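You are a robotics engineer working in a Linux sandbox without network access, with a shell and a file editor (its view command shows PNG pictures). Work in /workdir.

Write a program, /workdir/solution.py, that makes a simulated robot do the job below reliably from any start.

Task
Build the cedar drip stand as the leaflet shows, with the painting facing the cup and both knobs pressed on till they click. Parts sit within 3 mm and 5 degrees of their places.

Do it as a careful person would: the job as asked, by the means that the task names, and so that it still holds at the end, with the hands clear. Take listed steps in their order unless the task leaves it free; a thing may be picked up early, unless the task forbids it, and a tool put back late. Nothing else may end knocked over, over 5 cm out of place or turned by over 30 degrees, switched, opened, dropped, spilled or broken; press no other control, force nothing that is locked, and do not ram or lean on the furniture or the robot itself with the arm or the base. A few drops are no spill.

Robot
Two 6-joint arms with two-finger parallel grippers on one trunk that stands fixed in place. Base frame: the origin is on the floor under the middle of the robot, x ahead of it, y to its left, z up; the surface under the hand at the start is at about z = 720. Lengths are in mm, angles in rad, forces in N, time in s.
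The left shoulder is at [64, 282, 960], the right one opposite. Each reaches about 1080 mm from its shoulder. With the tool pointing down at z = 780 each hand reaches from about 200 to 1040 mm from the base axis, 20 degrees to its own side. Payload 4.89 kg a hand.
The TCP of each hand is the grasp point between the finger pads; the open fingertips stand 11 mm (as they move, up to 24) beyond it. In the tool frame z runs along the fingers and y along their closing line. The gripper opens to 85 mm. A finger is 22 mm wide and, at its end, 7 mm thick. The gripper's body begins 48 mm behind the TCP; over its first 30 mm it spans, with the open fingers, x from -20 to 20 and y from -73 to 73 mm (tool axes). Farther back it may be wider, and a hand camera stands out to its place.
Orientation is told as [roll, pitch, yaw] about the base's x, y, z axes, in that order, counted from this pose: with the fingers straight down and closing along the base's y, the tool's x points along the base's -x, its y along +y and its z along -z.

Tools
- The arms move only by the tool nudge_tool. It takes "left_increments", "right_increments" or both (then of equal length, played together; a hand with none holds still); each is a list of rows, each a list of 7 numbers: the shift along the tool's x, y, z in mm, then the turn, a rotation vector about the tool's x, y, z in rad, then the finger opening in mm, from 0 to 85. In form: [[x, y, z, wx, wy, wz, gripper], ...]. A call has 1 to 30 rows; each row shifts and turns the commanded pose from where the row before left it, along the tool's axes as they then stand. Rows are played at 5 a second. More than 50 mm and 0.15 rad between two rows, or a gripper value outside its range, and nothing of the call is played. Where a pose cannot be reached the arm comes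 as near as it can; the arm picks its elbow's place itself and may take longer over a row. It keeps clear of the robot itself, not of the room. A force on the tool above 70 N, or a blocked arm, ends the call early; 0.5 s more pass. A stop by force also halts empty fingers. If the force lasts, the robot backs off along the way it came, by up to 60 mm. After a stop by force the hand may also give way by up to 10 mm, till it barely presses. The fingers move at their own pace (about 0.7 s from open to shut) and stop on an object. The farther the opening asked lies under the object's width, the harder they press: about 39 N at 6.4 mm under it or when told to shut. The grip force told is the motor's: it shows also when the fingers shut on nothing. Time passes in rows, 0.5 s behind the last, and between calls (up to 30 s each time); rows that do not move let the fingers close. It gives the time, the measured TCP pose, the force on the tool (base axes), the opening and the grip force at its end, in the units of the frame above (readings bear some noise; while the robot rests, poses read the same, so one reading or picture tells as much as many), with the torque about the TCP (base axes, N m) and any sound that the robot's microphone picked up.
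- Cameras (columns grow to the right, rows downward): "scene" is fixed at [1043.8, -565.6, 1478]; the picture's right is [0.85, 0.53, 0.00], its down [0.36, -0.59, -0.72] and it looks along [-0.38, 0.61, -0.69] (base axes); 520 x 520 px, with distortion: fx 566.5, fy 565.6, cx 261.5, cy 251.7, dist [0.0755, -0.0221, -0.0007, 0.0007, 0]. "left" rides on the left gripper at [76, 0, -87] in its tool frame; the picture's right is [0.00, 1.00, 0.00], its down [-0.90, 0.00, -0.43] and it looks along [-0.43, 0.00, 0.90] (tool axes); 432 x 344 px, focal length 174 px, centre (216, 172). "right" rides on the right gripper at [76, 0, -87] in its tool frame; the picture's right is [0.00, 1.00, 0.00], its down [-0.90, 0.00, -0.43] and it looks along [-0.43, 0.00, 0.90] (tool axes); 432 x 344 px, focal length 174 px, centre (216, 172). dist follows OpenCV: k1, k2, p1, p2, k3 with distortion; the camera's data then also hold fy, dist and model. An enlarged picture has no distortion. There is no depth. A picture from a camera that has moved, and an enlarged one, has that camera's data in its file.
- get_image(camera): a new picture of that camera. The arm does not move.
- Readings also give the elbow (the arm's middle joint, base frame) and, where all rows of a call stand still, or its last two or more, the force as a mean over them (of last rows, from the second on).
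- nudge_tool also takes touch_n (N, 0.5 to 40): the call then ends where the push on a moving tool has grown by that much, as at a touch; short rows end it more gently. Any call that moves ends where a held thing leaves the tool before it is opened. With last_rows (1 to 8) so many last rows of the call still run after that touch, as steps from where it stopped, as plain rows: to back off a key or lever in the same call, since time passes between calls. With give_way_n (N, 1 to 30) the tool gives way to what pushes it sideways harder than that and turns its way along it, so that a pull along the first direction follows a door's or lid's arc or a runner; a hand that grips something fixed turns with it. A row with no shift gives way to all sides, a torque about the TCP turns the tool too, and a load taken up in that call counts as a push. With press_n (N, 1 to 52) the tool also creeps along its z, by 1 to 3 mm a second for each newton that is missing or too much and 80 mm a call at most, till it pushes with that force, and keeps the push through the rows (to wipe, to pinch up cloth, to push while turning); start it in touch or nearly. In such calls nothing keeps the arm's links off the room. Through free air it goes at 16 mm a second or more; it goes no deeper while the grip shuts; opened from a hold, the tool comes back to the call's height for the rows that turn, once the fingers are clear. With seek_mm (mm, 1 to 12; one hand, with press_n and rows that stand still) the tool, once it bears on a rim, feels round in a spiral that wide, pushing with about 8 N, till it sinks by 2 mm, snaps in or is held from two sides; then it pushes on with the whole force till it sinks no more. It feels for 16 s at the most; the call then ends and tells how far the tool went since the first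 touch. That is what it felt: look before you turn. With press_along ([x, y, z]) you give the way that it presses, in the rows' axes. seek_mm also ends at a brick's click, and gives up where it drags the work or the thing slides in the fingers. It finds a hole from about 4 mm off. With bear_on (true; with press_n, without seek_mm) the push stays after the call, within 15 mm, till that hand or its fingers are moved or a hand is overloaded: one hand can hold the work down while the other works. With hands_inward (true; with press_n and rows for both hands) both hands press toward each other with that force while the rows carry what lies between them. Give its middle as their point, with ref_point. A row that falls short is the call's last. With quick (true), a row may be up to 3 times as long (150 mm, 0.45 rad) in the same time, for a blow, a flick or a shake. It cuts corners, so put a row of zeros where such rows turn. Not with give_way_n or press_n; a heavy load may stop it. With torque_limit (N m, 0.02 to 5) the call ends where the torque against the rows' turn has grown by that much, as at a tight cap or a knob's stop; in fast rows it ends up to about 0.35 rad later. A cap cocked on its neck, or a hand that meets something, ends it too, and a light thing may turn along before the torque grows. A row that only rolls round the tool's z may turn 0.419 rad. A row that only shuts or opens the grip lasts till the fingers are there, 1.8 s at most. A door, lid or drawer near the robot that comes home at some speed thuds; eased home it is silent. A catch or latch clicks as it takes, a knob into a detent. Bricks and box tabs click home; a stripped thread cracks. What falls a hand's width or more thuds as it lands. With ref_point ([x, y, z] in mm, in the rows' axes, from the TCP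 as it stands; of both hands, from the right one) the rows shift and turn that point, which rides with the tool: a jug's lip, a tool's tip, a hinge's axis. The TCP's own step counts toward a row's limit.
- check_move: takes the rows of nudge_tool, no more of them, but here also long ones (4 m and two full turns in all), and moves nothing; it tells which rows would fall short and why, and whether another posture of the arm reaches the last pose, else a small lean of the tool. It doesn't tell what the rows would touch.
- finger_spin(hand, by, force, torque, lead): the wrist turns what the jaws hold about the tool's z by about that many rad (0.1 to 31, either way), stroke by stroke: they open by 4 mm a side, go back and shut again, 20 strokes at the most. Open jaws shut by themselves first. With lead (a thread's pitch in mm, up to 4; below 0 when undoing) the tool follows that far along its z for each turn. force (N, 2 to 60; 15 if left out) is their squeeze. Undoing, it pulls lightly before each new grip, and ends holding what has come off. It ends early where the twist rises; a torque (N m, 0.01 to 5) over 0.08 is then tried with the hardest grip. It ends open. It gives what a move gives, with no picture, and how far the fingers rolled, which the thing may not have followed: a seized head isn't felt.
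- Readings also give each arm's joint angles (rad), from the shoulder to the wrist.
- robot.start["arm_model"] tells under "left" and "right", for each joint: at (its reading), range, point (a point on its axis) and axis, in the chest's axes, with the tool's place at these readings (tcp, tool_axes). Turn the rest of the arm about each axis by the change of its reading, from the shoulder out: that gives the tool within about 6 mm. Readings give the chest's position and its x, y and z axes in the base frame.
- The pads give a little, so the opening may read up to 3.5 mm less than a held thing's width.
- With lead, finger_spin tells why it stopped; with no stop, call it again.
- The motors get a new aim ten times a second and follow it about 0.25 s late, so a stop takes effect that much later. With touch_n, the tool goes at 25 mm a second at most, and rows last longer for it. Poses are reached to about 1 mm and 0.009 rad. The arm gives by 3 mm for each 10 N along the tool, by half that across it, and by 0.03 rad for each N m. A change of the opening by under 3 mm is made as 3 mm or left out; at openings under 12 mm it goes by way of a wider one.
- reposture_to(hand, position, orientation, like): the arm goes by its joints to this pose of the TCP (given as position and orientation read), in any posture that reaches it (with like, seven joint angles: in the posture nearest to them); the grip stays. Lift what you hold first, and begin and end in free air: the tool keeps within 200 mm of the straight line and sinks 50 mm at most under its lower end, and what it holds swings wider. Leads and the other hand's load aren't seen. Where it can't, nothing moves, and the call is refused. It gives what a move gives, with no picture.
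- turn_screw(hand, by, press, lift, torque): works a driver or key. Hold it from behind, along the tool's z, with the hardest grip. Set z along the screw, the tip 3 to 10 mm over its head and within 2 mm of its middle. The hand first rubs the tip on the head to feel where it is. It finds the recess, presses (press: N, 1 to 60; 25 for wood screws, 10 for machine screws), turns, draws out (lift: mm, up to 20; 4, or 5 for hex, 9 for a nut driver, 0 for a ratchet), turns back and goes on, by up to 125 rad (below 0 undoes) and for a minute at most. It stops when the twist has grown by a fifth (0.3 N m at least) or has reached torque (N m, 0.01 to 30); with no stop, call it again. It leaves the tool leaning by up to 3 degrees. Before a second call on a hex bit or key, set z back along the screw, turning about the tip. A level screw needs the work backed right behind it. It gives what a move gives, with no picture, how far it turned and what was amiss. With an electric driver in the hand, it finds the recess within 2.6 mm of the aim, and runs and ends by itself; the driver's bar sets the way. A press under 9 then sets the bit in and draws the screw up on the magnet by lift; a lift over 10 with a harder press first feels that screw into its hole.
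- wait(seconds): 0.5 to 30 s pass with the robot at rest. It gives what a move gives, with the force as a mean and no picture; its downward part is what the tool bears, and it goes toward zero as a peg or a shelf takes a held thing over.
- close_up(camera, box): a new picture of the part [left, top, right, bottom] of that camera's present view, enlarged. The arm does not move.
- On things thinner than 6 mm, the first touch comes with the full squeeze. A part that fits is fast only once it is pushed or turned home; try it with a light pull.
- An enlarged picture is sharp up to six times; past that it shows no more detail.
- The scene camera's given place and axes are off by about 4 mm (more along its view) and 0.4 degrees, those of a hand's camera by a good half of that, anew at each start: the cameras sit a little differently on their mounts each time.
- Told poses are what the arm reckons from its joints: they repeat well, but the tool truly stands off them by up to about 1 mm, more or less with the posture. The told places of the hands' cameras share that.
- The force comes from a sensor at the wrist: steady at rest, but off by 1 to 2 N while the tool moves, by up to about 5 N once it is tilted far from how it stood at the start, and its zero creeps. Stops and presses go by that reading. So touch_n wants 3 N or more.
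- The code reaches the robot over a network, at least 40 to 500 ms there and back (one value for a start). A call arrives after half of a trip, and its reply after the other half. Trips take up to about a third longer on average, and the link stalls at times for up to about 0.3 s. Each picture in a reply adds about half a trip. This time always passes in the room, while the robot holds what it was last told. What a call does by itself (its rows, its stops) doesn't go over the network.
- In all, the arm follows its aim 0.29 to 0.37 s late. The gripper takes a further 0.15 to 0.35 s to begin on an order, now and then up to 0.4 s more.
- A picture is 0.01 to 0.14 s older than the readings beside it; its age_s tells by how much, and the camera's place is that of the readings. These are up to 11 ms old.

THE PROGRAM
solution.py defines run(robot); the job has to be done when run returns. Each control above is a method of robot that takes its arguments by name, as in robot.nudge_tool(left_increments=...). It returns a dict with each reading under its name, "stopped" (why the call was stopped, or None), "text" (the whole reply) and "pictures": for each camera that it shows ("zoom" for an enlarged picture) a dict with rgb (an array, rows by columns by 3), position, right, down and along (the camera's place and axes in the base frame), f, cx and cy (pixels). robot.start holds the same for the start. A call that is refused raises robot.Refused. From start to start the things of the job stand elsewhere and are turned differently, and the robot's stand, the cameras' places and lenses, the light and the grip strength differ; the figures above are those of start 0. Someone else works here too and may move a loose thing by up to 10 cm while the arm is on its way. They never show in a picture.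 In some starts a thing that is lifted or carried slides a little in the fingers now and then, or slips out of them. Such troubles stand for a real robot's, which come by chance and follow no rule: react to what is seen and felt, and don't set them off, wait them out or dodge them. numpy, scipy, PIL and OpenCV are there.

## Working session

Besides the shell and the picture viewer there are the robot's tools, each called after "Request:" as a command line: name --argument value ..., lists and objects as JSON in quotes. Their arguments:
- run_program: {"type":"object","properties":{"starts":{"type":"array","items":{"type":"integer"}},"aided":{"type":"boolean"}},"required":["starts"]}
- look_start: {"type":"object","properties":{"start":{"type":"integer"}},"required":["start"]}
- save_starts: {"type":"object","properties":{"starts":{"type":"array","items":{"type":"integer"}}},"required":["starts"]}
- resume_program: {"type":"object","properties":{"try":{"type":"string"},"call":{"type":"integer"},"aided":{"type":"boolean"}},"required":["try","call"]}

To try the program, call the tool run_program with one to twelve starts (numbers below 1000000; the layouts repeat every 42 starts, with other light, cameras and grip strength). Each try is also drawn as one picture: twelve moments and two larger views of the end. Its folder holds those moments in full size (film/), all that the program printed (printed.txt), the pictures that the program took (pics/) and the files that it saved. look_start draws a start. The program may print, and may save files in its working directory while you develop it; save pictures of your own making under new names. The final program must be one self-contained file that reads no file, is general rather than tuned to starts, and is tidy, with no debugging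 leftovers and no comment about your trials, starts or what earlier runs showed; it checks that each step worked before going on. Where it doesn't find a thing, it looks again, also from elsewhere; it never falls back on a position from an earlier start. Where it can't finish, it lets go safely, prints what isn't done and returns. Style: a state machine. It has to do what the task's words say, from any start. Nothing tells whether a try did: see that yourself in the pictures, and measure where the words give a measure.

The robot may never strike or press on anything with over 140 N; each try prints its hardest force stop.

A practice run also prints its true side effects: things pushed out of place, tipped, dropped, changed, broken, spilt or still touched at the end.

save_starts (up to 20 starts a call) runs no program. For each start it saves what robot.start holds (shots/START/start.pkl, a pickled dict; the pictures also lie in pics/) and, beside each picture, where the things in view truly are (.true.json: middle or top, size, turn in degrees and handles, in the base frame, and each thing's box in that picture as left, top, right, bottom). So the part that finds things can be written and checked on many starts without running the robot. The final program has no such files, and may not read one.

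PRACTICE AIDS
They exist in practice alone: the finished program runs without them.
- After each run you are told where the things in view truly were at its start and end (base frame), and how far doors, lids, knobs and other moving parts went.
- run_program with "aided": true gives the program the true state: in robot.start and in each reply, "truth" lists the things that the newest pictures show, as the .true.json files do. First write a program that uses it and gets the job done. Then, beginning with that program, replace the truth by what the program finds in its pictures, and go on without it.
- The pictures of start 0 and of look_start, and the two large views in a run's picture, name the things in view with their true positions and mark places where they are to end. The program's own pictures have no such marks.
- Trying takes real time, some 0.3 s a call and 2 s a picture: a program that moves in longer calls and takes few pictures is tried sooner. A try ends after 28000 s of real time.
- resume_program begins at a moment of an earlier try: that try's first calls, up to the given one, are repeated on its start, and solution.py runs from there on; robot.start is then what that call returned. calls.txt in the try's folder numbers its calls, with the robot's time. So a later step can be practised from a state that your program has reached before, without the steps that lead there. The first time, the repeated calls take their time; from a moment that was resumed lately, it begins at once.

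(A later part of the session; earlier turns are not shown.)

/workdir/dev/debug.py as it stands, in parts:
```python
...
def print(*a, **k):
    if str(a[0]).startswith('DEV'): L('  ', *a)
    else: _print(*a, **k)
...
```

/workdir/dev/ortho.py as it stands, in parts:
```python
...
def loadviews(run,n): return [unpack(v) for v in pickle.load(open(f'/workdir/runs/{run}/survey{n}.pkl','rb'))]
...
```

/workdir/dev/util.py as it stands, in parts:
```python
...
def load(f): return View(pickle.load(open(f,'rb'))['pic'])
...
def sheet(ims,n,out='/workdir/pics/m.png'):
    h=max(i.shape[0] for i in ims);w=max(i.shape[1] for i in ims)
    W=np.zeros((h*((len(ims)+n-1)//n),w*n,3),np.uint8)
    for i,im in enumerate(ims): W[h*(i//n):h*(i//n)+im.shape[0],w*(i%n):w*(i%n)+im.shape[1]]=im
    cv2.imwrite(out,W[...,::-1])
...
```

```bash
cd /workdir && cat src/70_lookout.py
```

```text
# ---------------------------------------------------------------- looking

WAYS = np.array([about(EZ, azimuth) @ about(EY, -height) @ EX
                 for azimuth in range(0, 360, 20) for height in (18, 32, 46, 60, 74)])
ROUND_AXES = [EZ, -EZ] + [about(EZ, yaw) @ about(EY, tilt) @ EZ
                          for tilt, step in ((86, 24), (45, 45), (130, 45)) for yaw in range(0, 360, step)]


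class Sight:
    """A piece of the scene, given by points around it, and the subjects to be seen in it."""

    def __init__(self, points, border, subjects):
        self.points, self.border, self.subjects = points, border, subjects
        self.centre = (points.min(0) + points.max(0)) / 2
        self.radius = np.linalg.norm(points - self.centre, axis=1).max() + border
        self.distance = max(185.0, 2.2 * self.radius + 20)
        self.seen = [[s.visible(self.centre + self.distance * way, self.centre, self.radius) for s in subjects]
                     for way in WAYS]
        self.plenty = 0.75 * np.max([[len(points) for points in row] for row in self.seen], 0) + 1

    def worth(self, eye, counts, taken):
        """From 0 to 1, what a view from the eye adds to those already taken."""
        value = np.sqrt(np.minimum(np.array(counts) / self.plenty, 1).prod())
        for view in taken:
            value *= ramp(np.linalg.norm(np.cross(unit(eye - self.centre), unit(view.eye - self.centre))), 0.25, 0.85)
        return value

    def worth_of(self, view, taken):
        counts = [view.shows(s.visible(view.eye, self.centre, self.radius)).sum() for s in self.subjects]
        return self.worth(view.eye, counts, taken)


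class Lookout:
    """Takes the hands' cameras about, and finds and measures things with them."""

    def __init__(self, bench):
        self.bench, self.overview, self.table = bench, [], None
        self.fresh, self.shift, self.liking = False, np.zeros(3), np.ones(len(WAYS))

    def vary(self):
        """Look from other places than before."""
        self.shift, self.liking = RANDOM.uniform(-1, 1, 3) * (50, 60, 0), RANDOM.uniform(0.55, 1, len(WAYS))

    def picture(self, arm, sight=None):
        view = arm.picture(sight.points, sight.border) if sight else arm.picture()
        view.screens = view.screens + self.bench.other(arm).solids()
        return view

    def survey(self, arms):
        """Wide pictures of the whole table from above."""
        self.overview, self.fresh = [], True
        for arm in arms:
            self.bench.park(arm)
            arm.set_fingers(FULL_OPEN)
        for arm in arms:
            side, views = np.sign(arm.kinematics.foot[1]), []
            for x, y, lean in ((570, 420, -6), (800, 330, -8), (740, 60, -5)):
                T = pose(about(EY, -lean) @ DOWN, vec(x, y * side, 1075) + self.shift)
                q = arm.kinematics.joints(T)
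                if q is not None and arm.room(q, FULL_OPEN, self.bench.obstacles(arm)) > 10:
                    self.bench.travel(arm, [q])
                    if not arm.calibrated:
                        arm.calibrate()
                    views.append(self.picture(arm))
            cast = colour_cast(views) if views else np.zeros(2)
            arm.tint = arm.tint + cast
            for view in views:
                view.balance(cast)
            self.overview += views
            self.bench.park(arm)

    def find_fixtures(self):
        """Find the trays and the collecting cup; tells whether that worked."""
        bench, views = self.bench, self.overview
        field = np.maximum(level_map(views, "grey", TABLE + TRAY_HEIGHT), level_map(views, "cedar", TABLE + 30))
        pair = TRAY.solids.placed(at(0, 245, 0)) + TRAY.solids.placed(at(0, -245, 0))
        best = None
        for _, T in footprints(field, pair, at(0, 0, TABLE + TRAY_HEIGHT), range(-15, 16, 3), True, 4):
            fits = [fit(TRAY, T @ at(0, y, 0), views, (14, 14, 1), (0.2, 0.2, 3)) for y in (-245, 245)]
            if not best or sum(f.share for f in fits) > sum(f.share for f in best):
                best = fits
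        if not best or not all(f.good for f in best):
            return False
        bench.furnish([at(*f.T[:2, 3], TABLE + TRAY_HEIGHT, yaw_of(f.T)) for f in best])
        away = bench.fixtures.distances(np.insert(CELLS, 2, TABLE + 5, 1)).min(0).reshape(GRID.shape[:2])
        self.table = (abs(GRID - bench.middle[:2, 3] - (22, 8)) < (378, 540)).all(-1)
        bench.bare_wood = ndimage.uniform_filter(level_map(views, "wood", TABLE) * self.table, 25)
        field = level_map(views, "grey", TABLE + 48) * (away > 20)
        for _, T in footprints(field, BOWL.solids, at(0, 0, TABLE), [0], self.table, 4):
            found = fit(BOWL, T, views, (16, 16, 2), 0.5)
            if found.good:
                bench.fixtures += BOWL.solids.placed(found.T).grown(4)
        return True

    def traces_of(self, kind, others):
        """(Score, pose) for the places where the wide pictures show a part's colour and outline."""
        found = []
        if kind.round:
            radius, decks = kind.corners[:, 0].max(), [p for p in self.bench.parts if p.done and p.kind.deck is not None]
            for floor, weight in [(TABLE + 2, 1.0)] + [(p.T[2, 3] + p.kind.deck, 0.6) for p in decks]:
                field = level_map(self.overview, kind.colour, floor + radius, others.grown(-2))
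                region = self.table
                if weight < 1:
                    region = self.bench.stand_space().distances(np.insert(CELLS, 2, floor, 1)).reshape(field.shape) < 0
                found += [(weight * score, pose(p=vec(*place, floor + radius) - kind.middle))
                          for score, place in blobs(field, radius, 4 * round(0.36 * radius + 1), region, 12)]
            return found
        for rest, height in itertools.product(kind.rests, (4, 18)):
            T = shifted(rest, vec(0, 0, TABLE + height) - apply(rest, kind.middle) * (1, 1, 0))
            field = level_map(self.overview, kind.colour, apply(T, kind.corners)[:, 2].max() - 4, others.grown(-2))
            found += footprints(field * self.table, kind.shape.solids, T, range(0, 360, 8), self.table, 30)
        return found

    def find_stand(self):
        """Find the stand anew in the wide pictures, whole or by its base alone."""
        bench, stand = self.bench, self.bench.stand()
        found = bench.subject(bench.base).fit(self.overview, (4, 4, 1), (0.3, 0.3, 2), np.zeros(3))
        if found.share < 0.5:
            loose = bench.things([part for part in bench.parts if part.done])
            traces = sorted(self.traces_of(bench.base.kind, loose), key=lambda pair: -pair[0])[:10]
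            starts = [at(*T[:2, 3], stand.T[2, 3], yaw_of(T) + flip) for _, T in traces for flip in (0, 180)]
            found = max((Subject(shape, stand.T, loose).fit(self.overview, (10, 10, 1), (0.3, 0.3, 5), np.zeros(3),
                                                            [stand.T] + starts)
                         for shape in (stand.shape, BASE)), key=Fit.worth)
        if not found.good:
            raise Setback("the stand is not found")
        if max(gap(found.T, stand.T)) > 4:
            bench.move_stand(at(*found.T[:2, 3], stand.T[2, 3], yaw_of(found.T)))

    def strike_off(self, views, shift):
        """Count as not built in, and return, the parts that these views ought to show and do not."""
        parts = [part for part in self.bench.parts[1:] if part.done]
        fits = [self.bench.subject(part).fit(views, shift, 0.5, part.kind.middle) for part in parts]
        gone = [part for part, found in zip(parts, fits) if found.count > 50 and found.share < 0.27]
        for part in gone:
            part.done = False
        return gone

    def place_parts(self, parts):
        """Note where the wide pictures suggest that these parts lie."""
        for part in parts:
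            part.T = None if part.kind.round else part.T
        for part in sorted(parts, key=lambda p: p.kind.round):
            part.T = next(iter(self.guesses(part)), None)

    def guesses(self, part):
        """Poses in which the part may lie, by the wide pictures, the likeliest first."""
        bench, kind = self.bench, part.kind
        others = bench.things([part])
        found = [(1.0, bench.trays[tray] @ T) for tray, T in kind.stores] + self.traces_of(kind, others)
        found += [] if part.T is None else [(1.1, part.T)]
        found += [(0.3, bench.seats(part)[0])] if part.grasped else []
        taken = sum((p.solids() for p in bench.parts if p.T is not None and p is not part), bench.bounds)
        found = [pair for pair in found if taken.distances(apply(pair[1], kind.middle[None])).min() > 1]
        found = sorted(found, key=lambda pair: -pair[0])[:14]
        if kind.colour == "cedar":
            fits = [(score, fit(kind.shape, T, self.overview, 8.0, 4.0, others, kind.middle)) for score, T in found]
            found = sorted(((score + 2 * f.share, f.T) for score, f in fits if f.share > 0.25), key=lambda pair: -pair[0])
        poses = []
        for _, T in found:
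            if all(np.linalg.norm(apply(T, kind.middle) - apply(P, kind.middle)) > 22 for P in poses):
                poses.append(T)
        return poses[:4]

    def viewpoints(self, arm, sight, taken, elevation, keep_off):
        """Joints from which the arm's camera adds to the views taken, the best first."""
        other, obstacles = self.bench.other(arm).solids(), self.bench.obstacles(arm) + keep_off
        liking = self.liking * np.exp(-((np.degrees(np.arcsin(WAYS[:, 2])) - elevation) / 55) ** 2)

        def worth(i, scale, seen):
            eye = sight.centre + scale * sight.distance * WAYS[i]
            seen = seen or [s.visible(eye, sight.centre, sight.radius) for s in sight.subjects]
            return liking[i] * sight.worth(eye, [(~other.hide(eye, points)).sum() for points in seen], taken) + 1e-6

        costs = -np.log([worth(i, 1.0, seen) for i, seen in enumerate(sight.seen)])
        found = [(3.0, None)]
        for i, scale in itertools.product(np.argsort(costs), (1.0, 1.3, 1.7)):
            least, options = found[:3][-1][0] - 0.6 * np.log(scale) - costs[i], []
            for roll, above in itertools.product(range(0, 360, 30), (16, 28)) if least > 0 else ():
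                R = frame(-WAYS[i], -EZ) @ about(EZ, roll) @ about(EX, -above)
                q = arm.kinematics.joints(pose(R, sight.centre + scale * sight.distance * WAYS[i]) @ inv(arm.mount), 12)
                if q is not None:
                    options.append((0.1 * abs(q - arm.joints).max() + above / 300, q))
            for cost, q in sorted(options, key=lambda option: option[0]):
                if cost < least and arm.room(q, arm.opening, obstacles) > 18:
                    found.append((cost + 0.6 * np.log(scale) - np.log(worth(i, scale, None)), q))
                    found.sort(key=lambda option: option[0])
                    break
        return [q for cost, q in found[:3] if cost < 3.0]

    def two_views(self, sight, movers, elevation, keep_off=Solids(), anew=False):
        """Pictures of the sight from two sides, from where the cameras are if that will do."""
        views = []
        for arm in [] if anew else self.bench.arms:
            if np.linalg.norm(arm.T[:3, 3] - sight.centre) < 1.8 * sight.distance and arm.sees(sight.centre):
                view = self.picture(arm, sight)
                if sight.worth_of(view, views) > 0.45:
                    views.append(view)
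        for arm in movers:
            while len(views) < 2:
                places = self.viewpoints(arm, sight, views, elevation, keep_off)
                if not places:
                    break
                self.bench.travel(arm, places, keep_off=keep_off)
                views.append(self.picture(arm, sight))
        if not views:
            raise Setback("no camera finds a place to look from")
        return views

    def examine(self, part, guess):
        """Look at a part closely from two sides; tells whether it is there, and notes its pose."""
        bench, kind = self.bench, part.kind
        part.T, middle = guess, apply(guess, kind.middle)
        arms = sorted(bench.arms, key=lambda arm: np.linalg.norm(middle - arm.kinematics.foot))
        bench.park(arms[1])
        subject = bench.subject(part)
        views = self.two_views(Sight(apply(guess, kind.corners), 16.0, [subject]), arms, 52.0)
        if kind.round:
            turns = [guess[:3, :3]] + [frame(axis, vec(0.1, 0.2, 1)) for axis in ROUND_AXES]
            centres = middle, thickest(views, kind.colour, middle)
            starts = [pose(R, centre - R @ kind.middle) for R in turns for centre in centres]
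            found = subject.fit(views, kind.middle[2] / 5 + 2, (14, 14, 0.1), kind.middle, starts)
        else:
            found = subject.fit(views, 9.0, 7.0, kind.middle, [guess @ twin for twin in kind.twins])
        part.T = kind.levelled(found.T) if found.good else None
        return part.T is not None

    def anchor(self, views, centre, shift, without=None):
        """Set each view right by the stand that it shows; returns those for which that worked."""
        bench, stand = self.bench, self.bench.stand(without)
        pivot = apply(inv(stand.T), centre)
        fits = [stand.fit([view], (shift, shift, 0.5), (0.25, 0.25, shift / 3), pivot) for view in views]
        kept = [(view, found) for view, found in zip(views, fits) if found.good]
        if kept:
            surest = max((found for _, found in kept), key=Fit.worth).T
            T = at(0, 0, stand.T[2, 3], yaw_of(surest))
            bench.move_stand(shifted(T, (apply(surest, pivot) - apply(T, pivot)) * (1, 1, 0)))
        for view, found in kept:
            view.T = bench.base.T @ inv(found.T) @ view.T
        return [view for view, _ in kept]
```

```bash
cd /workdir && cat src/80_builder.py; cat dev/debug.py; cat dev/ed.py dev/rb.py dev/lg.sh
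```

```text
# ---------------------------------------------------------------- the job

MOST_SETBACKS, MOST_GRASPS = 8, 8
PROBES = [np.zeros(3)] * 2 + [about(EZ, 144 * k) @ EX * 2.2 for k in range(5)]
LEAN = 22.0


class Builder:
    """The state machine. Each state is a method that returns the next state, or None at the end.

    part    the part at hand
    plan    how it is being moved; `seat` is the plan's goal in the stand's frame
    hold    its pose in the tool's frame, while it is held; `source` is where it was taken from
    escape  a pose to which the working hand can retreat in a straight line, while it is among things
    """

    def __init__(self, robot):
        readings = dict(robot.start)
        self.troubles = Setback, robot.Refused
        self.bench = Bench([Arm(robot, name, readings) for name in HANDS])
        self.lookout = Lookout(self.bench)
        self.part = self.plan = self.seat = self.hold = self.source = self.escape = None
        self.setbacks = self.misses = self.probes = self.inspections = 0

    def run(self):
        state = self.start
        while state:
            try:
                state = state()
            except self.troubles as trouble:
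                print(f"setback with the {self.part.name if self.part else 'bench'}: {trouble}")
                self.setbacks += 1
                state = self.recover if self.setbacks <= MOST_SETBACKS else self.give_up

    # ---- helpers

    @property
    def arm(self):
        return self.plan.arm

    @property
    def due(self):
        return next((part for part in self.bench.parts if not part.done), None)

    @property
    def goal(self):
        return self.bench.base.T @ self.seat if self.plan.mating else self.plan.goal

    @property
    def standoff(self):
        """The height from which the held part comes down to its goal."""
        kind = self.part.kind
        return kind.entry + STANDOFF if self.plan.mating else self.bench.lift(self.part, self.goal)

    @property
    def short(self):
        """How far the held part is above its goal."""
        return (self.arm.T @ self.hold)[2, 3] - self.goal[2, 3]

    @property
    def clicked(self):
        """Whether a click was heard since the part was taken."""
        return any(arm.heard_click for arm in self.bench.arms)

    def adopt(self, plan):
        self.plan = plan
        self.seat = inv(self.bench.base.T) @ plan.goal if plan.mating else None

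    def tool_goal(self, height=0.0):
        """The tool's pose that brings the held part this far above its goal."""
        return raised(self.goal @ inv(self.hold), height)

    def present_pick(self):
        grasp = self.plan.grasp
        return [(self.arm, Grasp(inv(self.hold), grasp.width, 0.0, (grasp.opening - grasp.width) / 2), 0.0)]

    def check_hold(self):
        if not self.arm.grips:
            raise Setback("it has slipped out of the fingers")

    def glide(self, T, touch=5.0, step=2.5):
        """Go straight to T slowly; tells whether something was touched on the way."""
        return bool(self.arm.play([T], step=step, touch_n=touch)["stopped"])

    def way_ahead(self):
        """The room that the working arm needs to set its part down and back off."""
        arm, P = self.arm, self.tool_goal()
        poses = [raised(P, h) for h in np.linspace(0, self.standoff, 3)] + [backed(P, APPROACH)]
        joints = [arm.kinematics.joints(T, 0.0) for T in poses]
        return sum((arm.solids_at(q, self.plan.grasp.opening) for q in joints if q is not None), Solids()).grown(15.0)

    def fit_in_fingers(self, views, spread):
        """Fit the held part, which may have slid between the pads and turned about the line through them."""
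        kind, grip = self.part.kind, inv(self.hold)
        axes, spin = grip[:3, :3], vec(1, 1, 0.01 if kind.round else 1)[:, None]
        subject = self.bench.subject(self.part)
        starts = [self.arm.T @ pose(about(EY, angle * spread)) @ self.hold for angle in (0, -12, 12)]
        near = subject.fit(views, 3.0, spin * axes * 2.0, grip[:3, 3])
        far = subject.fit(views, axes * (9, 4, 9) * spread, spin * axes * (3, 9, 5) * spread, grip[:3, 3], starts)
        return far if far.worth() > near.worth() + 0.04 * near.count else near

    def glance_at_hold(self):
        """See by the hand's own camera how the part lies in the fingers."""
        part, arm = self.part, self.arm
        part.T = arm.T @ self.hold
        view = self.lookout.picture(arm, Sight(apply(part.T, part.kind.corners), 20.0, [self.bench.subject(part)]))
        found = self.fit_in_fingers([view], 0.6)
        if found.good:
            self.hold = inv(arm.T) @ found.T

    def measure_hold(self, rough):
        """See the held part and the stand in the same pictures, and so where the one is to the other."""
        bench, part, arm, kind = self.bench, self.part, self.arm, self.part.kind
        part.T = arm.T @ self.hold
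        points = np.vstack([apply(part.T, kind.corners if rough else kind.joint),
                            apply(raised(self.goal, kind.entry - 12), kind.joint)])
        sight = Sight(points, 18.0 if rough else 12.0, [bench.subject(part), bench.stand()])
        views = self.lookout.two_views(sight, [bench.other(arm)], 35.0, self.way_ahead())
        views = self.lookout.anchor(views, sight.centre, 6.0 if rough else 2.0)
        self.check_hold()
        if not views:
            raise Setback("the stand is not where it was")
        if self.lookout.strike_off(views, 1.5):
            raise Setback(f"the {self.due.name} has left its place")
        found = None
        if not rough:
            found = bench.subject(part).fit(views, 2.0, (1, 1, 0.01 if kind.round else 1), kind.joint.mean(0))
        if not found or not found.good:
            found = self.fit_in_fingers(views, 1.0)
        if not found.good:
            raise Setback("it is not made out in the fingers")
        self.hold, part.T = inv(arm.T) @ found.T, found.T

    def misfit(self, part, views, proud=0.0):
        """How far a part is off its seat in these views, in tolerances, and its fit."""
        kind, part.T = part.kind, self.bench.base.T @ part.seat
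        found = self.bench.subject(part).fit(views, (4, 4, 4 + proud / 2), (3, 3, 0.01 if kind.round else 3), kind.middle)
        sunk = raised(found.T, -np.clip(found.T[2, 3] - part.T[2, 3], 0, proud))
        distance, degrees = gap(*(T @ pose(p=kind.middle) for T in (sunk, part.T)))
        return max(distance / 2.5, degrees / (8.0 if proud else 4.0)), found

    def sits(self, part, proud=0.0):
        """Whether the part is seen in its seat, or up to `proud` above; in doubt it is looked at from elsewhere."""
        bench = self.bench
        for attempt in range(3):
            part.T = bench.base.T @ part.seat
            sight = Sight(apply(part.T, part.kind.corners), 16.0, [bench.subject(part), bench.stand(part)])
            views = self.lookout.two_views(sight, [bench.other(self.arm), self.arm], 40.0, anew=attempt > 0)
            views = self.lookout.anchor(views, sight.centre, 5.0, part)
            offset, found = self.misfit(part, views, proud)
            print(f"DEV sits {part.name} {offset:.2f} {found.share:.2f}", (inv(part.T) @ found.T)[:3, 3].round(1))
            if found.good:
                part.T = found.T
                if offset < 1:
                    self.lookout.strike_off(views, 1.5)
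                    return True
            self.lookout.vary()
        return False

    # ---- states

    def start(self):
        """Look over the table and choose where the stand is to be built."""
        bench, lookout = self.bench, self.lookout
        for arm in bench.arms:
            arm.play([raised(arm.aim, max(1070 - arm.aim[2, 3], 0))], FULL_OPEN)
        lookout.survey(bench.arms)
        if not lookout.find_fixtures():
            raise Setback("the trays are not found")
        lookout.place_parts(bench.parts)
        bench.choose_site()
        return self.next_step

    def next_step(self):
        self.part = self.bench.on_the_site() or self.due
        return self.locate if self.part else self.inspect

    def locate(self):
        """Find the part: where it was last seen, else wherever new wide pictures suggest."""
        part, lookout = self.part, self.lookout
        if part.T is not None and lookout.examine(part, part.T):
            return self.choose_way
        if not lookout.fresh:
            lookout.survey(self.bench.arms)
        if any(lookout.examine(part, guess) for guess in lookout.guesses(part)):
            return self.choose_way
        raise Setback("it is not found")

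    def choose_way(self):
        """Straight to its seat, else by a stop on the way; a part that is not due is only put aside."""
        bench, part, seen = self.bench, self.part, self.part.T
        if part.grasped > part.excused and bench.nearly_seated(part):
            part.excused = part.grasped
            return self.press if part.kind is KINDS["knob"] else self.check
        if part.grasped >= MOST_GRASPS:
            return self.give_up
        plan = (part is self.due and bench.direct_or_twin(part)) or bench.indirect(part)
        if plan:
            self.adopt(plan)
            return self.grasp if part.T is seen else self.locate
        hindrance = bench.hindrance(part) if part is self.due else None
        if not hindrance:
            raise Setback("no grasp is found for it")
        self.part = hindrance
        return self.locate

    def grasp(self):
        bench, part, arm, grasp = self.bench, self.part, self.arm, self.plan.grasp
        G = part.T @ grasp.T
        self.lookout.fresh, self.misses = False, 0
        arm.heard_click = bench.other(arm).heard_click = False
        bench.park(bench.other(arm))
        bench.go(arm, backed(G, APPROACH), grasp.opening)
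        subject = bench.subject(part)
        view = self.lookout.picture(arm, Sight(apply(part.T, part.kind.corners), 12.0, [subject]))
        found = subject.fit([view], 2.0, 1.0, part.kind.middle)
        self.source, self.escape = part.T, arm.aim
        if found.count > 40 and (not found.good or gap(found.T @ grasp.T, G)[0] > 4):
            raise Setback("it is no longer where it was")
        part.grasped += 1
        if part is bench.base:
            if not self.glide(raised(G, -8), 3.0) or abs(arm.T[2, 3] - G[2, 3] + 4) > 3:
                raise Setback("the fingers do not meet its top face")
            arm.play([raised(arm.aim, arm.T[2, 3] + 3.5 - arm.aim[2, 3])])
        elif self.glide(G, step=4.0) and gap(arm.T, G)[0] > 3:
            raise Setback("the fingers meet something on their way to it")
        arm.set_fingers(grasp.width - 9)
        if abs(arm.opening - grasp.width + 1) > 4:
            raise Setback("the fingers do not shut on it as they should")
        self.hold, self.escape = inv(grasp.T), raised(arm.aim, bench.lift(part, self.source))
        arm.play([self.escape], step=12.0)
        self.check_hold()
        self.glance_at_hold()
        return self.carry

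    def carry(self):
        bench, part, arm = self.bench, self.part, self.arm
        part.T, self.escape, self.probes = None, None, 0
        bench.go(arm, self.tool_goal(self.standoff), None, moved_balls(self.hold, part.kind.balls),
                 (5.0,) if part is bench.base else (30.0, 14.0))
        self.check_hold()
        self.escape = arm.aim
        return self.align if self.plan.mating else self.set_down

    def set_down(self):
        self.glance_at_hold()
        if self.part.kind is KINDS["panel"]:
            slide = self.hold @ self.plan.grasp.T
            self.hold = pose(turn(turn_of(slide[:3, :3]) * EY), slide[:3, 3] * (1, 0, 1)) @ inv(self.plan.grasp.T)
        for probe in PROBES[1:]:
            self.glide(shifted(self.tool_goal(self.standoff), probe / 2), step=6.0)
            self.glide(shifted(self.tool_goal(-6), probe / 2), 4.0)
            self.check_hold()
            if self.short < 6:
                return self.release
        raise Setback("something is in the way where it is to be set down")

    def align(self):
        """Bring the held part true over its seat, by sight."""
        bench, part = self.bench, self.part
        self.measure_hold(rough=True)
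        if max(gap(inv(self.hold), self.plan.grasp.T)) > 5:
            goals = [self.goal @ at(0, 0, 0, spin) for spin in sorted(part.kind.spins, key=lambda a: abs(wrap(a)))]
            plan = bench.plan(part, self.present_pick(), goals, True, 0.0)
            if not plan:
                raise Setback("it has slid too far in the fingers")
            plan.final = self.plan.final
            self.adopt(plan)
            return self.carry
        self.arm.play([self.tool_goal(self.standoff)], step=20.0)
        self.escape = self.arm.aim
        if self.glide(self.tool_goal(part.kind.entry + 8), step=4.0):
            self.check_hold()
            raise Setback("it meets something above its seat")
        self.measure_hold(rough=False)
        return self.insert

    def lean_in(self, aside):
        """Lead the panel into the grooves: leaning, its lower edge finds them; then it is set upright."""
        bench, arm = self.bench, self.arm

        def leaning(side, share, across, height):
            edge = pose(about(EX, -side * share * LEAN), vec(0, side * across, POST_LENGTH + height) + aside)
            return self.goal @ edge @ at(0, -3 * side, 0) @ inv(self.hold)

        bench.park(bench.other(arm))
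        around = bench.obstacles(arm, [self.part])
        side = min((1, -1), key=lambda s: arm.ease([leaning(s, k, 1.2, 5) for k in (0.5, 1)], arm.opening, around))
        arm.play([leaning(side, share, 1.2, 5) for share in np.linspace(0, 1, 5)])
        arm.reach(leaning(side, 1, 1.2, 2))
        self.glide(leaning(side, 1, 1.2, -5), 3.0, 1.0)
        depth = apply(inv(self.goal) @ arm.T @ self.hold, (0, 3 * side, 0))[2] - POST_LENGTH
        arm.play([leaning(side, 1 - t, 4.5 + 0.9 * t, depth + 0.6 - 2.5 * t) for t in np.linspace(0, 1, 12)],
                 step=4.0, touch_n=5.0)
        self.glide(leaning(side, 0, 5, -10), step=2.0)
        if self.short < POST_LENGTH - 7:
            self.glide(leaning(side, 0, 3, -30), step=3.0)

    def insert(self):
        """Lower the part into its seat; where it stands on the rim, lift it, look again and try beside."""
        arm, kind = self.arm, self.part.kind
        inside = kind.entry - 2.0
        home = 4.0 if kind is KINDS["knob"] else min(inside, 1.8)
        if kind is KINDS["panel"]:
            self.lean_in(PROBES[self.probes] * 0.6)
        else:
            arm.reach(shifted(self.tool_goal(kind.entry + 2), PROBES[self.probes]))
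        for touch in (6.0, 10.0, 15.0):
            self.check_hold()
            self.glide(raised(arm.aim, arm.T[2, 3] - arm.aim[2, 3] - self.short - 5), touch)
            print(f"DEV short {self.short:.1f}")
            if not home < self.short < inside:
                break
        self.check_hold()
        if self.short < min(inside, 6.0):
            return self.release
        self.probes += 1
        if self.probes == len(PROBES):
            raise Setback("it does not go into its seat")
        arm.play([raised(arm.aim, kind.entry + 8 - self.short), self.tool_goal(kind.entry + 8)], step=6.0)
        self.measure_hold(rough=False)
        return self.insert

    def release(self):
        arm, part = self.arm, self.part
        part.T, self.hold, self.escape = arm.T @ self.hold, None, backed(arm.aim, APPROACH)
        arm.set_fingers(self.plan.grasp.opening)
        arm.play([self.escape], step=12.0)
        self.escape = None
        if not self.plan.final:
            return self.next_step
        return self.press if part.kind is KINDS["knob"] else self.check

    def press(self):
        """Push the knob down with the shut fingertips, harder and harder, till it clicks."""
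        bench, part = self.bench, self.part
        if not self.sits(part, proud=7.0):
            raise Setback("it is not on its pin")
        ball, options = apply(part.T, (0, 0, KNOB_HEIGHT - BALL_RADIUS)), []
        obstacles = {arm: bench.obstacles(arm, [part], parked=True) for arm in bench.arms}
        for arm, tilt, azimuth, roll in itertools.product(bench.arms, (0, 10, 20, 30), range(0, 360, 45), (0, 90, 180, 270)):
            R = frame(*slanted(azimuth, tilt)) @ about(EZ, roll)
            T = pose(R, ball - R[:, 2] * (BALL_RADIUS + fingertip(0)))
            cost = tilt / 15 + arm.ease([raised(T, 30), raised(T, -12)], 0.0, obstacles[arm])
            if cost < np.inf:
                options.append((cost + 0.03 * abs(arm.kinematics.joints(T) - arm.joints).max(), arm, T))
        if not options:
            raise Setback("no hand can press it")
        _, arm, T = min(options, key=lambda option: option[0])
        self.plan.arm = arm
        bench.park(bench.other(arm))
        bench.go(arm, raised(T, 30), 0.0)
        self.escape = arm.aim
        if not self.glide(raised(T, -8), 4.0):
            raise Setback("the fingertips do not meet it")
        for force in (20.0, 35.0, 52.0, 52.0):
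            arm.play([arm.aim] * 10, press_n=force, press_along=[*map(float, arm.aim[:3, :3].T @ -EZ)])
            print("DEV pressed", force, (arm.T[:3, 3] - T[:3, 3]).round(1), self.clicked)
            if self.clicked:
                break
        arm.play([self.escape], step=12.0)
        self.escape = None
        return self.check

    def check(self):
        """See whether the part sits where it should."""
        bench, part = self.bench, self.part
        if part is bench.base:
            if not self.lookout.examine(part, part.T):
                raise Setback("it is lost from sight")
            distance, degrees = gap(part.T, bench.site)
            if distance < 8 and degrees < 4 and tilt_of(part.T) < 1.5:
                part.T, part.done = at(*part.T[:2, 3], TABLE + BASE_HEIGHT, yaw_of(part.T)), True
        elif not self.sits(part):
            raise Setback("it does not sit in its place")
        elif part.kind is KINDS["knob"] and not self.clicked and (inv(bench.base.T @ part.seat) @ part.T)[2, 3] > 1.1:
            raise Setback("it has not clicked")
        else:
            part.done = True
        if part.done:
            self.setbacks = 0
        return self.next_step

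    def inspect(self):
        """Look the finished stand over once more."""
        bench = self.bench
        loose = [part for part in bench.parts if part.kind.colour != "cedar"]
        sight = Sight(apply(bench.base.T, corners((-70, 70), (-90, 30), (0, 200))), 10.0, list(map(bench.subject, loose)))
        views = self.lookout.anchor(self.lookout.two_views(sight, bench.arms, 30.0), sight.centre, 6.0)
        if not views:
            raise Setback("the stand is not where it was")
        self.lookout.strike_off(views, 1.5)
        for part in loose:
            offset, found = self.misfit(part, views)
            print(f"DEV inspect {part.name} {offset:.2f} {found.share:.2f}")
            part.done = (found.good and offset < 1) or self.sits(part)
        self.inspections += 1
        if self.due:
            return self.next_step if self.inspections < 3 else self.give_up
        return self.finish

    def finish(self):
        for arm in self.bench.arms:
            self.bench.park(arm)
        print("the drip stand is built")
        return None

    def retreat(self):
        """Take the working hand out from among the things, with its part if it still has it."""
        if self.hold is not None and not self.arm.grips:
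            self.hold, self.part.T = None, None
        if self.escape is not None:
            if self.hold is None and self.arm.grips:
                self.arm.set_fingers(self.arm.opening + 12)
            self.arm.play([self.escape], step=8.0)
            self.escape = None
        if self.hold is not None:
            self.part.T = self.arm.T @ self.hold

    def way_back(self):
        plan = Plan(self.arm, self.plan.grasp, self.source, 0.0, False)
        plan.final = False
        return plan

    def recover(self):
        """Get clear and take stock. A part that is still held is tried once more, then set down."""
        bench, lookout = self.bench, self.lookout
        self.retreat()
        lookout.vary()
        if bench.site is None:
            return self.start
        lookout.survey(bench.arms if self.hold is None else [bench.other(self.arm)])
        if bench.base.done:
            lookout.find_stand()
            lookout.strike_off(lookout.overview, 3.0)
        if self.hold is None:
            lookout.place_parts([part for part in bench.parts if not part.done and part is not self.part])
            return self.next_step
        lookout.fresh = False
        self.misses += 1
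        if self.plan.final and self.due is not self.part:
            lookout.place_parts([self.due])
            self.misses += 2
        if self.misses > 2:
            self.adopt(bench.indirect(self.part, self.present_pick()) or self.way_back())
        return self.carry

    def give_up(self):
        """Set down what is held, take the hands away and tell what is left to do."""
        with contextlib.suppress(*self.troubles):
            self.retreat()
            if self.hold is not None:
                self.adopt(self.way_back())
                with contextlib.suppress(*self.troubles):
                    self.carry()
                self.glide(raised(self.arm.aim, TABLE - self.arm.aim[2, 3]), 4.0)
                self.release()
        for arm in self.bench.arms:
            with contextlib.suppress(*self.troubles):
                self.bench.park(arm)
        print("not done:", ", ".join(part.name for part in self.bench.parts if not part.done) or "the last look")
        return None


def run(robot):
    Builder(robot).run()


# ======================================================= development wrapper
import pickle, time, os, traceback, sys
np.set_printoptions(suppress=True, precision=2, linewidth=200)
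DEV = dict(n=0, calls=0, log=open('log.txt', 'w'), fits=0)
import builtins
def L(*a): builtins.print(*a, file=DEV['log'], flush=True)
_print = builtins.print
def print(*a, **k):
    if str(a[0]).startswith('DEV'): L('  ', *a)
    else: _print(*a, **k)
def _show(T): return 'None' if T is None else f'{T[:3,3].round(1)} yaw {yaw_of(T):.1f} z {T[:3,2].round(3)}'
def _pack(v): return dict(rgb=v.rgb.astype(np.uint8), T=v.T.copy(), f=v.f, centre=v.centre, screens=(v.screens.poses, v.screens.halves, v.screens.radii), tint=getattr(v, 'tint', (0, 0)))
_balance = View.balance
def balance(self, tint):
    self.tint = np.add(getattr(self, 'tint', (0, 0)), tint); _balance(self, tint)
View.balance = balance
_sfit = Subject.fit
def sfit(self, views, shift, angle, pivot, starts=None):
    t = time.process_time(); f = _sfit(self, views, shift, angle, pivot, starts); DEV['fits'] += 1
    name = next((k for k, v in KINDS.items() if v.shape is self.shape), 'stand')
    d = inv(self.T) @ f.T
    L(f'   fit#{DEV["fits"]} {name} views {len(views)} share {f.share:.2f} n {f.count} moved {apply(d, pivot) - pivot} {np.degrees(turn_of(d[:3,:3]))} {time.process_time()-t:.1f}s')
    sh = self.shape
    pickle.dump(dict(name=name, views=[_pack(v) for v in views], T=self.T, found=f.T, share=f.share, shift=shift, angle=angle, pivot=pivot, starts=starts,
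                     screens=(self.screens.poses, self.screens.halves, self.screens.radii),
                     shape=None if name != 'stand' else (sh.samples, sh.lathes, (sh.solids.poses, sh.solids.halves, sh.solids.radii), (sh.screens.poses, sh.screens.halves, sh.screens.radii))),
                open(f'fit{DEV["fits"]:03d}.pkl', 'wb'))
    return f
Subject.fit = sfit
_survey = Lookout.survey
def survey(self, *a, **k):
    _survey(self, *a, **k); DEV['n'] += 1
    pickle.dump([_pack(v) for v in self.overview], open(f'survey{DEV["n"]}.pkl', 'wb'))
Lookout.survey = survey
class Spy:
    def __init__(s, r): s.r = r; s.start = r.start; s.Refused = r.Refused
    def __getattr__(s, k):
        def call(**kw):
            DEV['calls'] += 1; out = getattr(s.r, k)(**kw)
            if k not in ('close_up', 'get_image'):
                h = 'left' if 'left_increments' in kw else 'right'; rows = kw.get(h + '_increments', [])
                opts = {a: b for a, b in kw.items() if 'incr' not in a and 'along' not in a}
                extra = {a: b for a, b in out.items() if 'sound' in a or 'hear' in a}
                L(f'  {DEV["calls"]} t={out.get("clock")} {k[:5]} {h[0]} n={len(rows)} {opts or ""} p={np.array(out[h+"_position"])} F={np.array(out[h+"_ft_force"])} o={out[h+"_opening"]} {(out["stopped"] or "")[:110]} {extra or ""}')
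                tail = [l for l in out['text'].split('\n') if 'short' in l or 'could not' in l]
                if tail: L('      TEXT', tail)
            return out
        return call
def _snapshot(b):
    be = b.bench; S = lambda s: (s.poses, s.halves, s.radii)
    return dict(parts=[(p.T, p.done, p.seat) for p in be.parts], fixtures=S(be.fixtures), bounds=S(be.bounds), middle=be.middle, trays=be.trays, bare=be.bare_wood, site=be.site,
                arms=[(a.mount, a.tint, a.aim, a.grip, a.calibrated) for a in be.arms], table=b.lookout.table, start={k: v for k, v in be.arms[0].robot.start.items() if k != 'truth'}, calls=DEV['calls'])
def _restore(b, s):
    be = b.bench
    for p, (T, done, seat) in zip(be.parts, s['parts']): p.T, p.done, p.seat = T, done, seat
    be.fixtures, be.bounds, be.middle, be.trays, be.bare_wood, be.site = Solids(*s['fixtures']), Solids(*s['bounds']), s['middle'], s['trays'], s['bare'], s['site']
    b.lookout.table = s['table']; b.plan = Plan(be.arms[0], None, None, 0, False)
    for a, v in zip(be.arms, s['arms']): a.mount, a.tint, a.aim, a.grip, a.calibrated = v
def _wrap(name):
    f = getattr(Builder, name)
    def g(self):
        L(f'== {name} [{self.part.name if self.part else ""}] call {DEV["calls"]} cpu {time.process_time():.0f}')
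        if name == 'next_step':
            pickle.dump(_snapshot(self), open(f'snap{DEV["calls"]}.pkl', 'wb'))
            if STOP_AFTER and any(p.done and p.name == STOP_AFTER for p in self.bench.parts): return None
        try: out = f(self)
        except Setback as e: L('!! SETBACK', e); raise
        if name == 'start':
            for p in self.bench.parts: L('   ', p.name, _show(p.T))
            L('    site', _show(self.bench.site))
        if name == 'locate': L('    at', _show(self.part.T))
        if name == 'choose_way' and self.plan:
            p = self.plan; L(f'    plan {p.arm.name} cost {p.cost:.2f} final {p.final} mating {p.mating} grasp {p.grasp.T[:3,3].round()} z {p.grasp.T[:3,2].round(2)} x {p.grasp.T[:3,0].round(2)} goal {_show(p.goal)}')
        return out
    setattr(Builder, name, g)
for _n in STATES: 
    if hasattr(Builder, _n): _wrap(_n)
def run(robot):
    spy = Spy(robot)
    if RESUME:
        s = pickle.load(open(RESUME, 'rb')); now = dict(robot.start); spy.start = s['start']; DEV['calls'] = s['calls']
        b = Builder(spy); b.bench.arms[0].note(robot.wait(seconds=0.5)); DEV['calls'] += 1; _restore(b, s); b.start, real = b.next_step, b.start
    else: b = Builder(spy)
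    try: b.run()
    except Exception: L(traceback.format_exc()); print(traceback.format_exc()[-600:])
    L('END calls', DEV['calls'], 'cpu', time.process_time())
def sub(path, a, b, n=1):
    s = open(path).read()
    assert s.count(a) >= 1, (path, a)
    assert n == 0 or s.count(a) == n, (path, a, s.count(a))
    open(path, 'w').write(s.replace(a, b))
G, S, V, A, P, B, K, U = ['/workdir/src/' + f for f in '10_geometry.py 20_shapes.py 30_vision.py 40_arm.py 50_parts.py 60_bench.py 70_lookout.py 80_builder.py'.split()]
"""rebuild a Builder from a snapshot"""
from vf import *
class Fake:
    Refused=RuntimeError
    def __init__(s,start): s.start=start
def rebuild(run,call):
    s=pickle.load(open(f'/workdir/runs/{run}/snap{call}.pkl','rb'))
    b=Builder(Fake(s['start'])); be=b.bench
    for p,(T,done,seat) in zip(be.parts,s['parts']): p.T,p.done,p.seat=T,done,seat
    be.fixtures,be.bounds,be.middle,be.trays,be.bare_wood,be.site=Solids(*s['fixtures']),Solids(*s['bounds']),s['middle'],s['trays'],s['bare'],s['site']
    b.lookout.table=s['table']
    for a,v in zip(be.arms,s['arms']): a.mount,a.tint,a.aim,a.grip,a.calibrated=v
    return b
#!/bin/bash
# lg.sh RUN FROM TO : brief log
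sed -n "/$2/,/$3/p" /workdir/runs/$1/log.txt | sed 's/ stopped in row \([0-9]*\).*/ STOP\1/; s/  */ /g' | cut -c1-${W:-130}
```

```bash
cd /workdir && cp -r src bak/src_018 && grep -n -B8 -A3 "stopped on its way" runs/018_start2/log.txt | cut -c1-260; cat dev/t7.py; cat dev/vf.py; cat dev/ortho.py; cat dev/util.py
```

```text
464-   fit#148 post views 2 share 0.00 n 0 moved [ 0.  0. -0.] [0. 0. 0.] 0.0s
465-   fit#149 panel views 2 share 0.00 n 0 moved [ 0.  0. -0.] [0. 0. 0.] 0.0s
466-   fit#150 cup views 2 share 0.00 n 0 moved [ 0.  0. -0.] [0. 0. 0.] 0.0s
467-   fit#151 top views 2 share 0.94 n 141 moved [ 0.05 -0.04  0.01] [ 0.02 -0.02  0.07] 0.1s
468-== next_step [first knob] call 311 cpu 183
469-== locate [second knob] call 311 cpu 183
470-  312 t=797.7 nudge l n=28  p=[ 470.4  441.  1160.2] F=[ 0.2 -0.2  0.7] o=66.3  
471-  314 t=802.1 nudge r n=16  p=[ 818.5 -330.1  820.2] F=[-2.5  1.2  0.1] o=0.0  
472:!! SETBACK the right arm was stopped on its way: None
473-== recover [second knob] call 314 cpu 184
474-  315 t=803.7 nudge l n=1  p=[ 470.4  441.4 1160.1] F=[ 0.1 -0.2  0.3] o=85.2  
475-  316 t=809.4 nudge r n=24  p=[ 470.1 -440.9 1155.9] F=[0.1 0.5 0. ] o=0.0  
from ortho import *
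import time
b=rebuild('018_start7',356); be=b.bench
for a in be.arms:
    a.aim=a.kinematics.chain(a.park)[0]; a.readings[a.name+'_opening']=85.
cup=be.parts[4]; cup.T=at(564.9,344.5,720.3)
p=be.direct(cup,cup.T); arm=p.arm; G=cup.T@p.grasp.T; q=arm.kinematics.joints(backed(G,APPROACH))
obs=be.obstacles(arm); arm.grip=p.grasp.opening; arm.readings['right_opening']=arm.grip
print(q.round(2),arm.joints.round(2),arm.room(q,arm.grip,obs))
for name,o in (('other',be.other(arm).solids().grown(25)),('things',be.things()),('bounds',be.bounds)):
    print(name,[int(arm.room(x,arm.grip,o)) for x in np.linspace(arm.joints,q,21)])
print([arm.kinematics.chain(x)[0][:3,3].round().tolist() for x in np.linspace(arm.joints,q,6)])
t=time.time(); 
for i in range(100): arm.room(q,arm.grip,obs)
print((time.time()-t)*10,'ms')
t=time.time(); print(be.route(arm,q,obs,NO_LOAD,(30,14)) is None,time.time()-t)
from util import *
import sys
def unpack(d):
    T=d['T']; v=View(dict(along=T[:3,2],down=T[:3,1],position=T[:3,3],f=d['f'],cx=d['centre'][0],cy=d['centre'][1],rgb=d['rgb']),d['tint'])
    v.screens=Solids(*d['screens']); return v
def loadfit(run,n):
    d=pickle.load(open(glob.glob(f'/workdir/runs/{run}*/fit{n:03d}.pkl')[0],'rb'))
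    d['views']=[unpack(v) for v in d['views']]; d['screens']=Solids(*d['screens'])
    if d['name']=='stand':
        s=Shape('cedar',4.); s.samples,s.lathes=d['shape'][:2]; s.solids=Solids(*d['shape'][2]); s.screens=Solids(*d['shape'][3]); d['shape']=s
    else: d['shape']=KINDS[d['name']].shape
    return d
if __name__=='__main__':
    ims=[]
    for n in map(int,sys.argv[2:]):
        d=loadfit(sys.argv[1],n)
        for v in d['views']:
            im=overlay(v,[(d['shape'],d['found'])],1,d['screens']); cv2.putText(im,f"{n} {d['share']:.2f}",(4,14),0,.5,(255,255,255)); ims.append(cv2.resize(im,(int(im.shape[1]*400/im.shape[0]),400),interpolation=cv2.INTER_AREA))
    sheet(ims,min(len(ims),4))
from rb import *
def loadviews(run,n): return [unpack(v) for v in pickle.load(open(f'/workdir/runs/{run}/survey{n}.pkl','rb'))]
if __name__=='__main__':
    b=rebuild('009_start7',621); vs=loadviews('009_start7',7); tray=b.bench.trays[1]
    g=np.stack(np.meshgrid(np.arange(-170,170,.5),np.arange(130,-130,-.5)),-1)
    ims=[]
    for v in vs[:3]:
        P=apply(tray,np.insert(g,2,12,-1)); im=sample(v.rgb,v.project(P)[0]).astype(np.uint8).copy()
        for x in range(-150,151,50): cv2.putText(im,str(x),(int((x+170)*2),12),0,.4,(255,255,255)); cv2.line(im,(int((x+170)*2),0),(int((x+170)*2),520),(0,255,255),1) if x in(0,50,100) else None
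        for y in range(-100,101,50): cv2.putText(im,str(y),(0,int((130-y)*2)),0,.4,(255,255,255)); cv2.line(im,(0,int((130-y)*2)),(680,int((130-y)*2)),(0,255,255),1) if abs(y)==50 else None
        ims.append(im)
    sheet(ims,3)
import pickle,numpy as np,cv2,glob,json
from lib import *
np.set_printoptions(suppress=True,precision=2,linewidth=180)
def load(f): return View(pickle.load(open(f,'rb'))['pic'])
def overlay(view,items,k=2,screens=None):
    im=cv2.resize(np.clip(view.rgb,0,255).astype(np.uint8),None,fx=k,fy=k,interpolation=cv2.INTER_CUBIC)
    for shape,T in items:
        s=shape.outline(apply(inv(T),view.eye)); P=apply(T,s[:,0]); P=P[view.shows(P)]
        if screens is not None: P=P[~screens.hide(view.eye,P,-.8)]
        for u in view.project(P)[0]:
            c=((u+.5)*k-.5); cv2.circle(im,(int(c[0]*16),int(c[1]*16)),14,(0,255,255),-1,cv2.LINE_AA,4)
    return im
def sheet(ims,n,out='/workdir/pics/m.png'):
    h=max(i.shape[0] for i in ims);w=max(i.shape[1] for i in ims)
    W=np.zeros((h*((len(ims)+n-1)//n),w*n,3),np.uint8)
    for i,im in enumerate(ims): W[h*(i//n):h*(i//n)+im.shape[0],w*(i%n):w*(i%n)+im.shape[1]]=im
    cv2.imwrite(out,W[...,::-1])
def show(T): return f'{T[:3,3]} yaw {yaw_of(T):.2f} z {T[:3,2]*100}'
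def residuals(shape,T,view,reach=2):
    t=Traces(shape,T,view,reach,np.zeros(3),Solids())
    o,w=t.match(np.zeros(6),.8); d=o/t.scale
    groups={}
    for s,dd,ww in zip(t.samples,d,w):
        if ww<.1: continue
        p,tn=s[0],s[1]
        if abs(abs(tn).max()-1)<1e-6: key=('L',)+tuple(np.round(np.where(abs(tn)>.5,999,p),1))+tuple(np.round(s[3],1)+0)
        else: key=('C',round(p[2],1),round(float(s[3][2]),1),int(np.sign(np.cross(s[1],s[3])[2])),int(np.sign(p[0]))*(abs(p[0])>45))
        groups.setdefault(key,[]).append(dd)
    for k,v in groups.items():
        if len(v)>3: print('    ',' '.join(str(x) for x in k).replace('999.0','*'),len(v),f'inward {np.median(v):.2f} sd {np.std(v):.2f}')
```

```bash
cd /workdir && ls runs/018_start2 | grep -v fit | head -20; sed -n 312,316p runs/018_start2/calls.txt | cut -c1-400; ls runs/018_start2/pics | tail -3; python - <<'E'
import pickle,numpy as np
s=pickle.load(open('/workdir/runs/018_start2/snap311.pkl','rb'))
for p in s['parts']: print(None if p[0] is None else p[0][:3,3].round(),p[1])
for a in s['arms']: print(a[2].round(2))
print(s['start']['text'][:1500])
E
```

```text
calls.txt
film
film.png
log.txt
pics
printed.txt
snap113.pkl
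snap159.pkl
snap213.pkl
snap24.pkl
snap250.pkl
snap269.pkl
snap311.pkl
snap329.pkl
snap362.pkl
snap371.pkl
snap417.pkl
snap456.pkl
snap46.pkl
snap77.pkl
312 797.7 s nudge_tool
313 797.9 s close_up
314 802.1 s nudge_tool
315 803.7 s nudge_tool
316 809.4 s nudge_tool
511_zoom.png
512_zoom.json
512_zoom.png
[ 750. -118.  740.] True
[811. -96. 740.] True
[ 713. -172.  740.] True
[ 762. -134.  740.] True
[735. -99. 740.] True
[ 750. -118.  900.] True
[811. -96. 915.] True
[ 836. -296.  717.] False
[691.  62. 818.] False
[[-8.2000e-01 -5.7000e-01  1.0000e-02  8.4544e+02]
 [-2.7000e-01  3.6000e-01 -8.9000e-01  2.6300e+00]
 [ 5.1000e-01 -7.3000e-01 -4.5000e-01  9.5001e+02]
 [ 0.0000e+00  0.0000e+00  0.0000e+00  1.0000e+00]]
[[  1.    -0.    -0.   810.63]
 [ -0.    -1.     0.   -95.18]
 [ -0.    -0.    -1.   998.14]
 [  0.     0.     0.     1.  ]]
clock: 0.0
left_position: [543.2, 139.0, 1043.5]
left_orientation: [0.0, 0.0, 0.0]
left_ft_force: [0.0, 0.0, 0.0]
left_ft_torque: [0.0, 0.0, 0.0]
left_opening: 85.2
left_finger_force: 0.1
left_joint angles: [0.284, 0.147, 0.0, 1.669, 1.815, 1.571, 0.284]
left_elbow: [117.9, 396.0, 1380.1]
right_position: [538.0, -358.5, 1040.8]
right_orientation: [0.0, 0.0, 0.0]
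right_ft_force: [0.0, 0.0, 0.0]
right_ft_torque: [0.0, 0.0, 0.0]
right_opening: 85.2
right_finger_force: 0.0
right_joint angles: [-0.154, -0.037, 0.0, 1.871, 1.834, 1.571, -0.154]
right_elbow: [46.1, -410.9, 1384.9]
chest position: [0.0, 0.1, 959.9]
chest axes: [[1.0, 0.0, 0.0], [0.0, 1.0, 0.0], [0.0, 0.0, 1.0]]
```

```bash
cd /workdir/dev && python - <<'E'
from ortho import *
ims=[cv2.imread(f'/workdir/runs/018_start{k}/film/'+sorted(__import__('os').listdir(f'/workdir/runs/018_start{k}/film'))[0])[...,::-1] for k in (2,13)]
print([i.shape for i in ims])
vs=loadviews('018_start13',1)
ims=[cv2.resize(i,(520,520)) for i in ims]+[cv2.resize(vs[0].rgb.astype(np.uint8),(520,414))]
sheet(ims,3)
E
```

```text
[(400, 640, 3), (400, 640, 3)]
```

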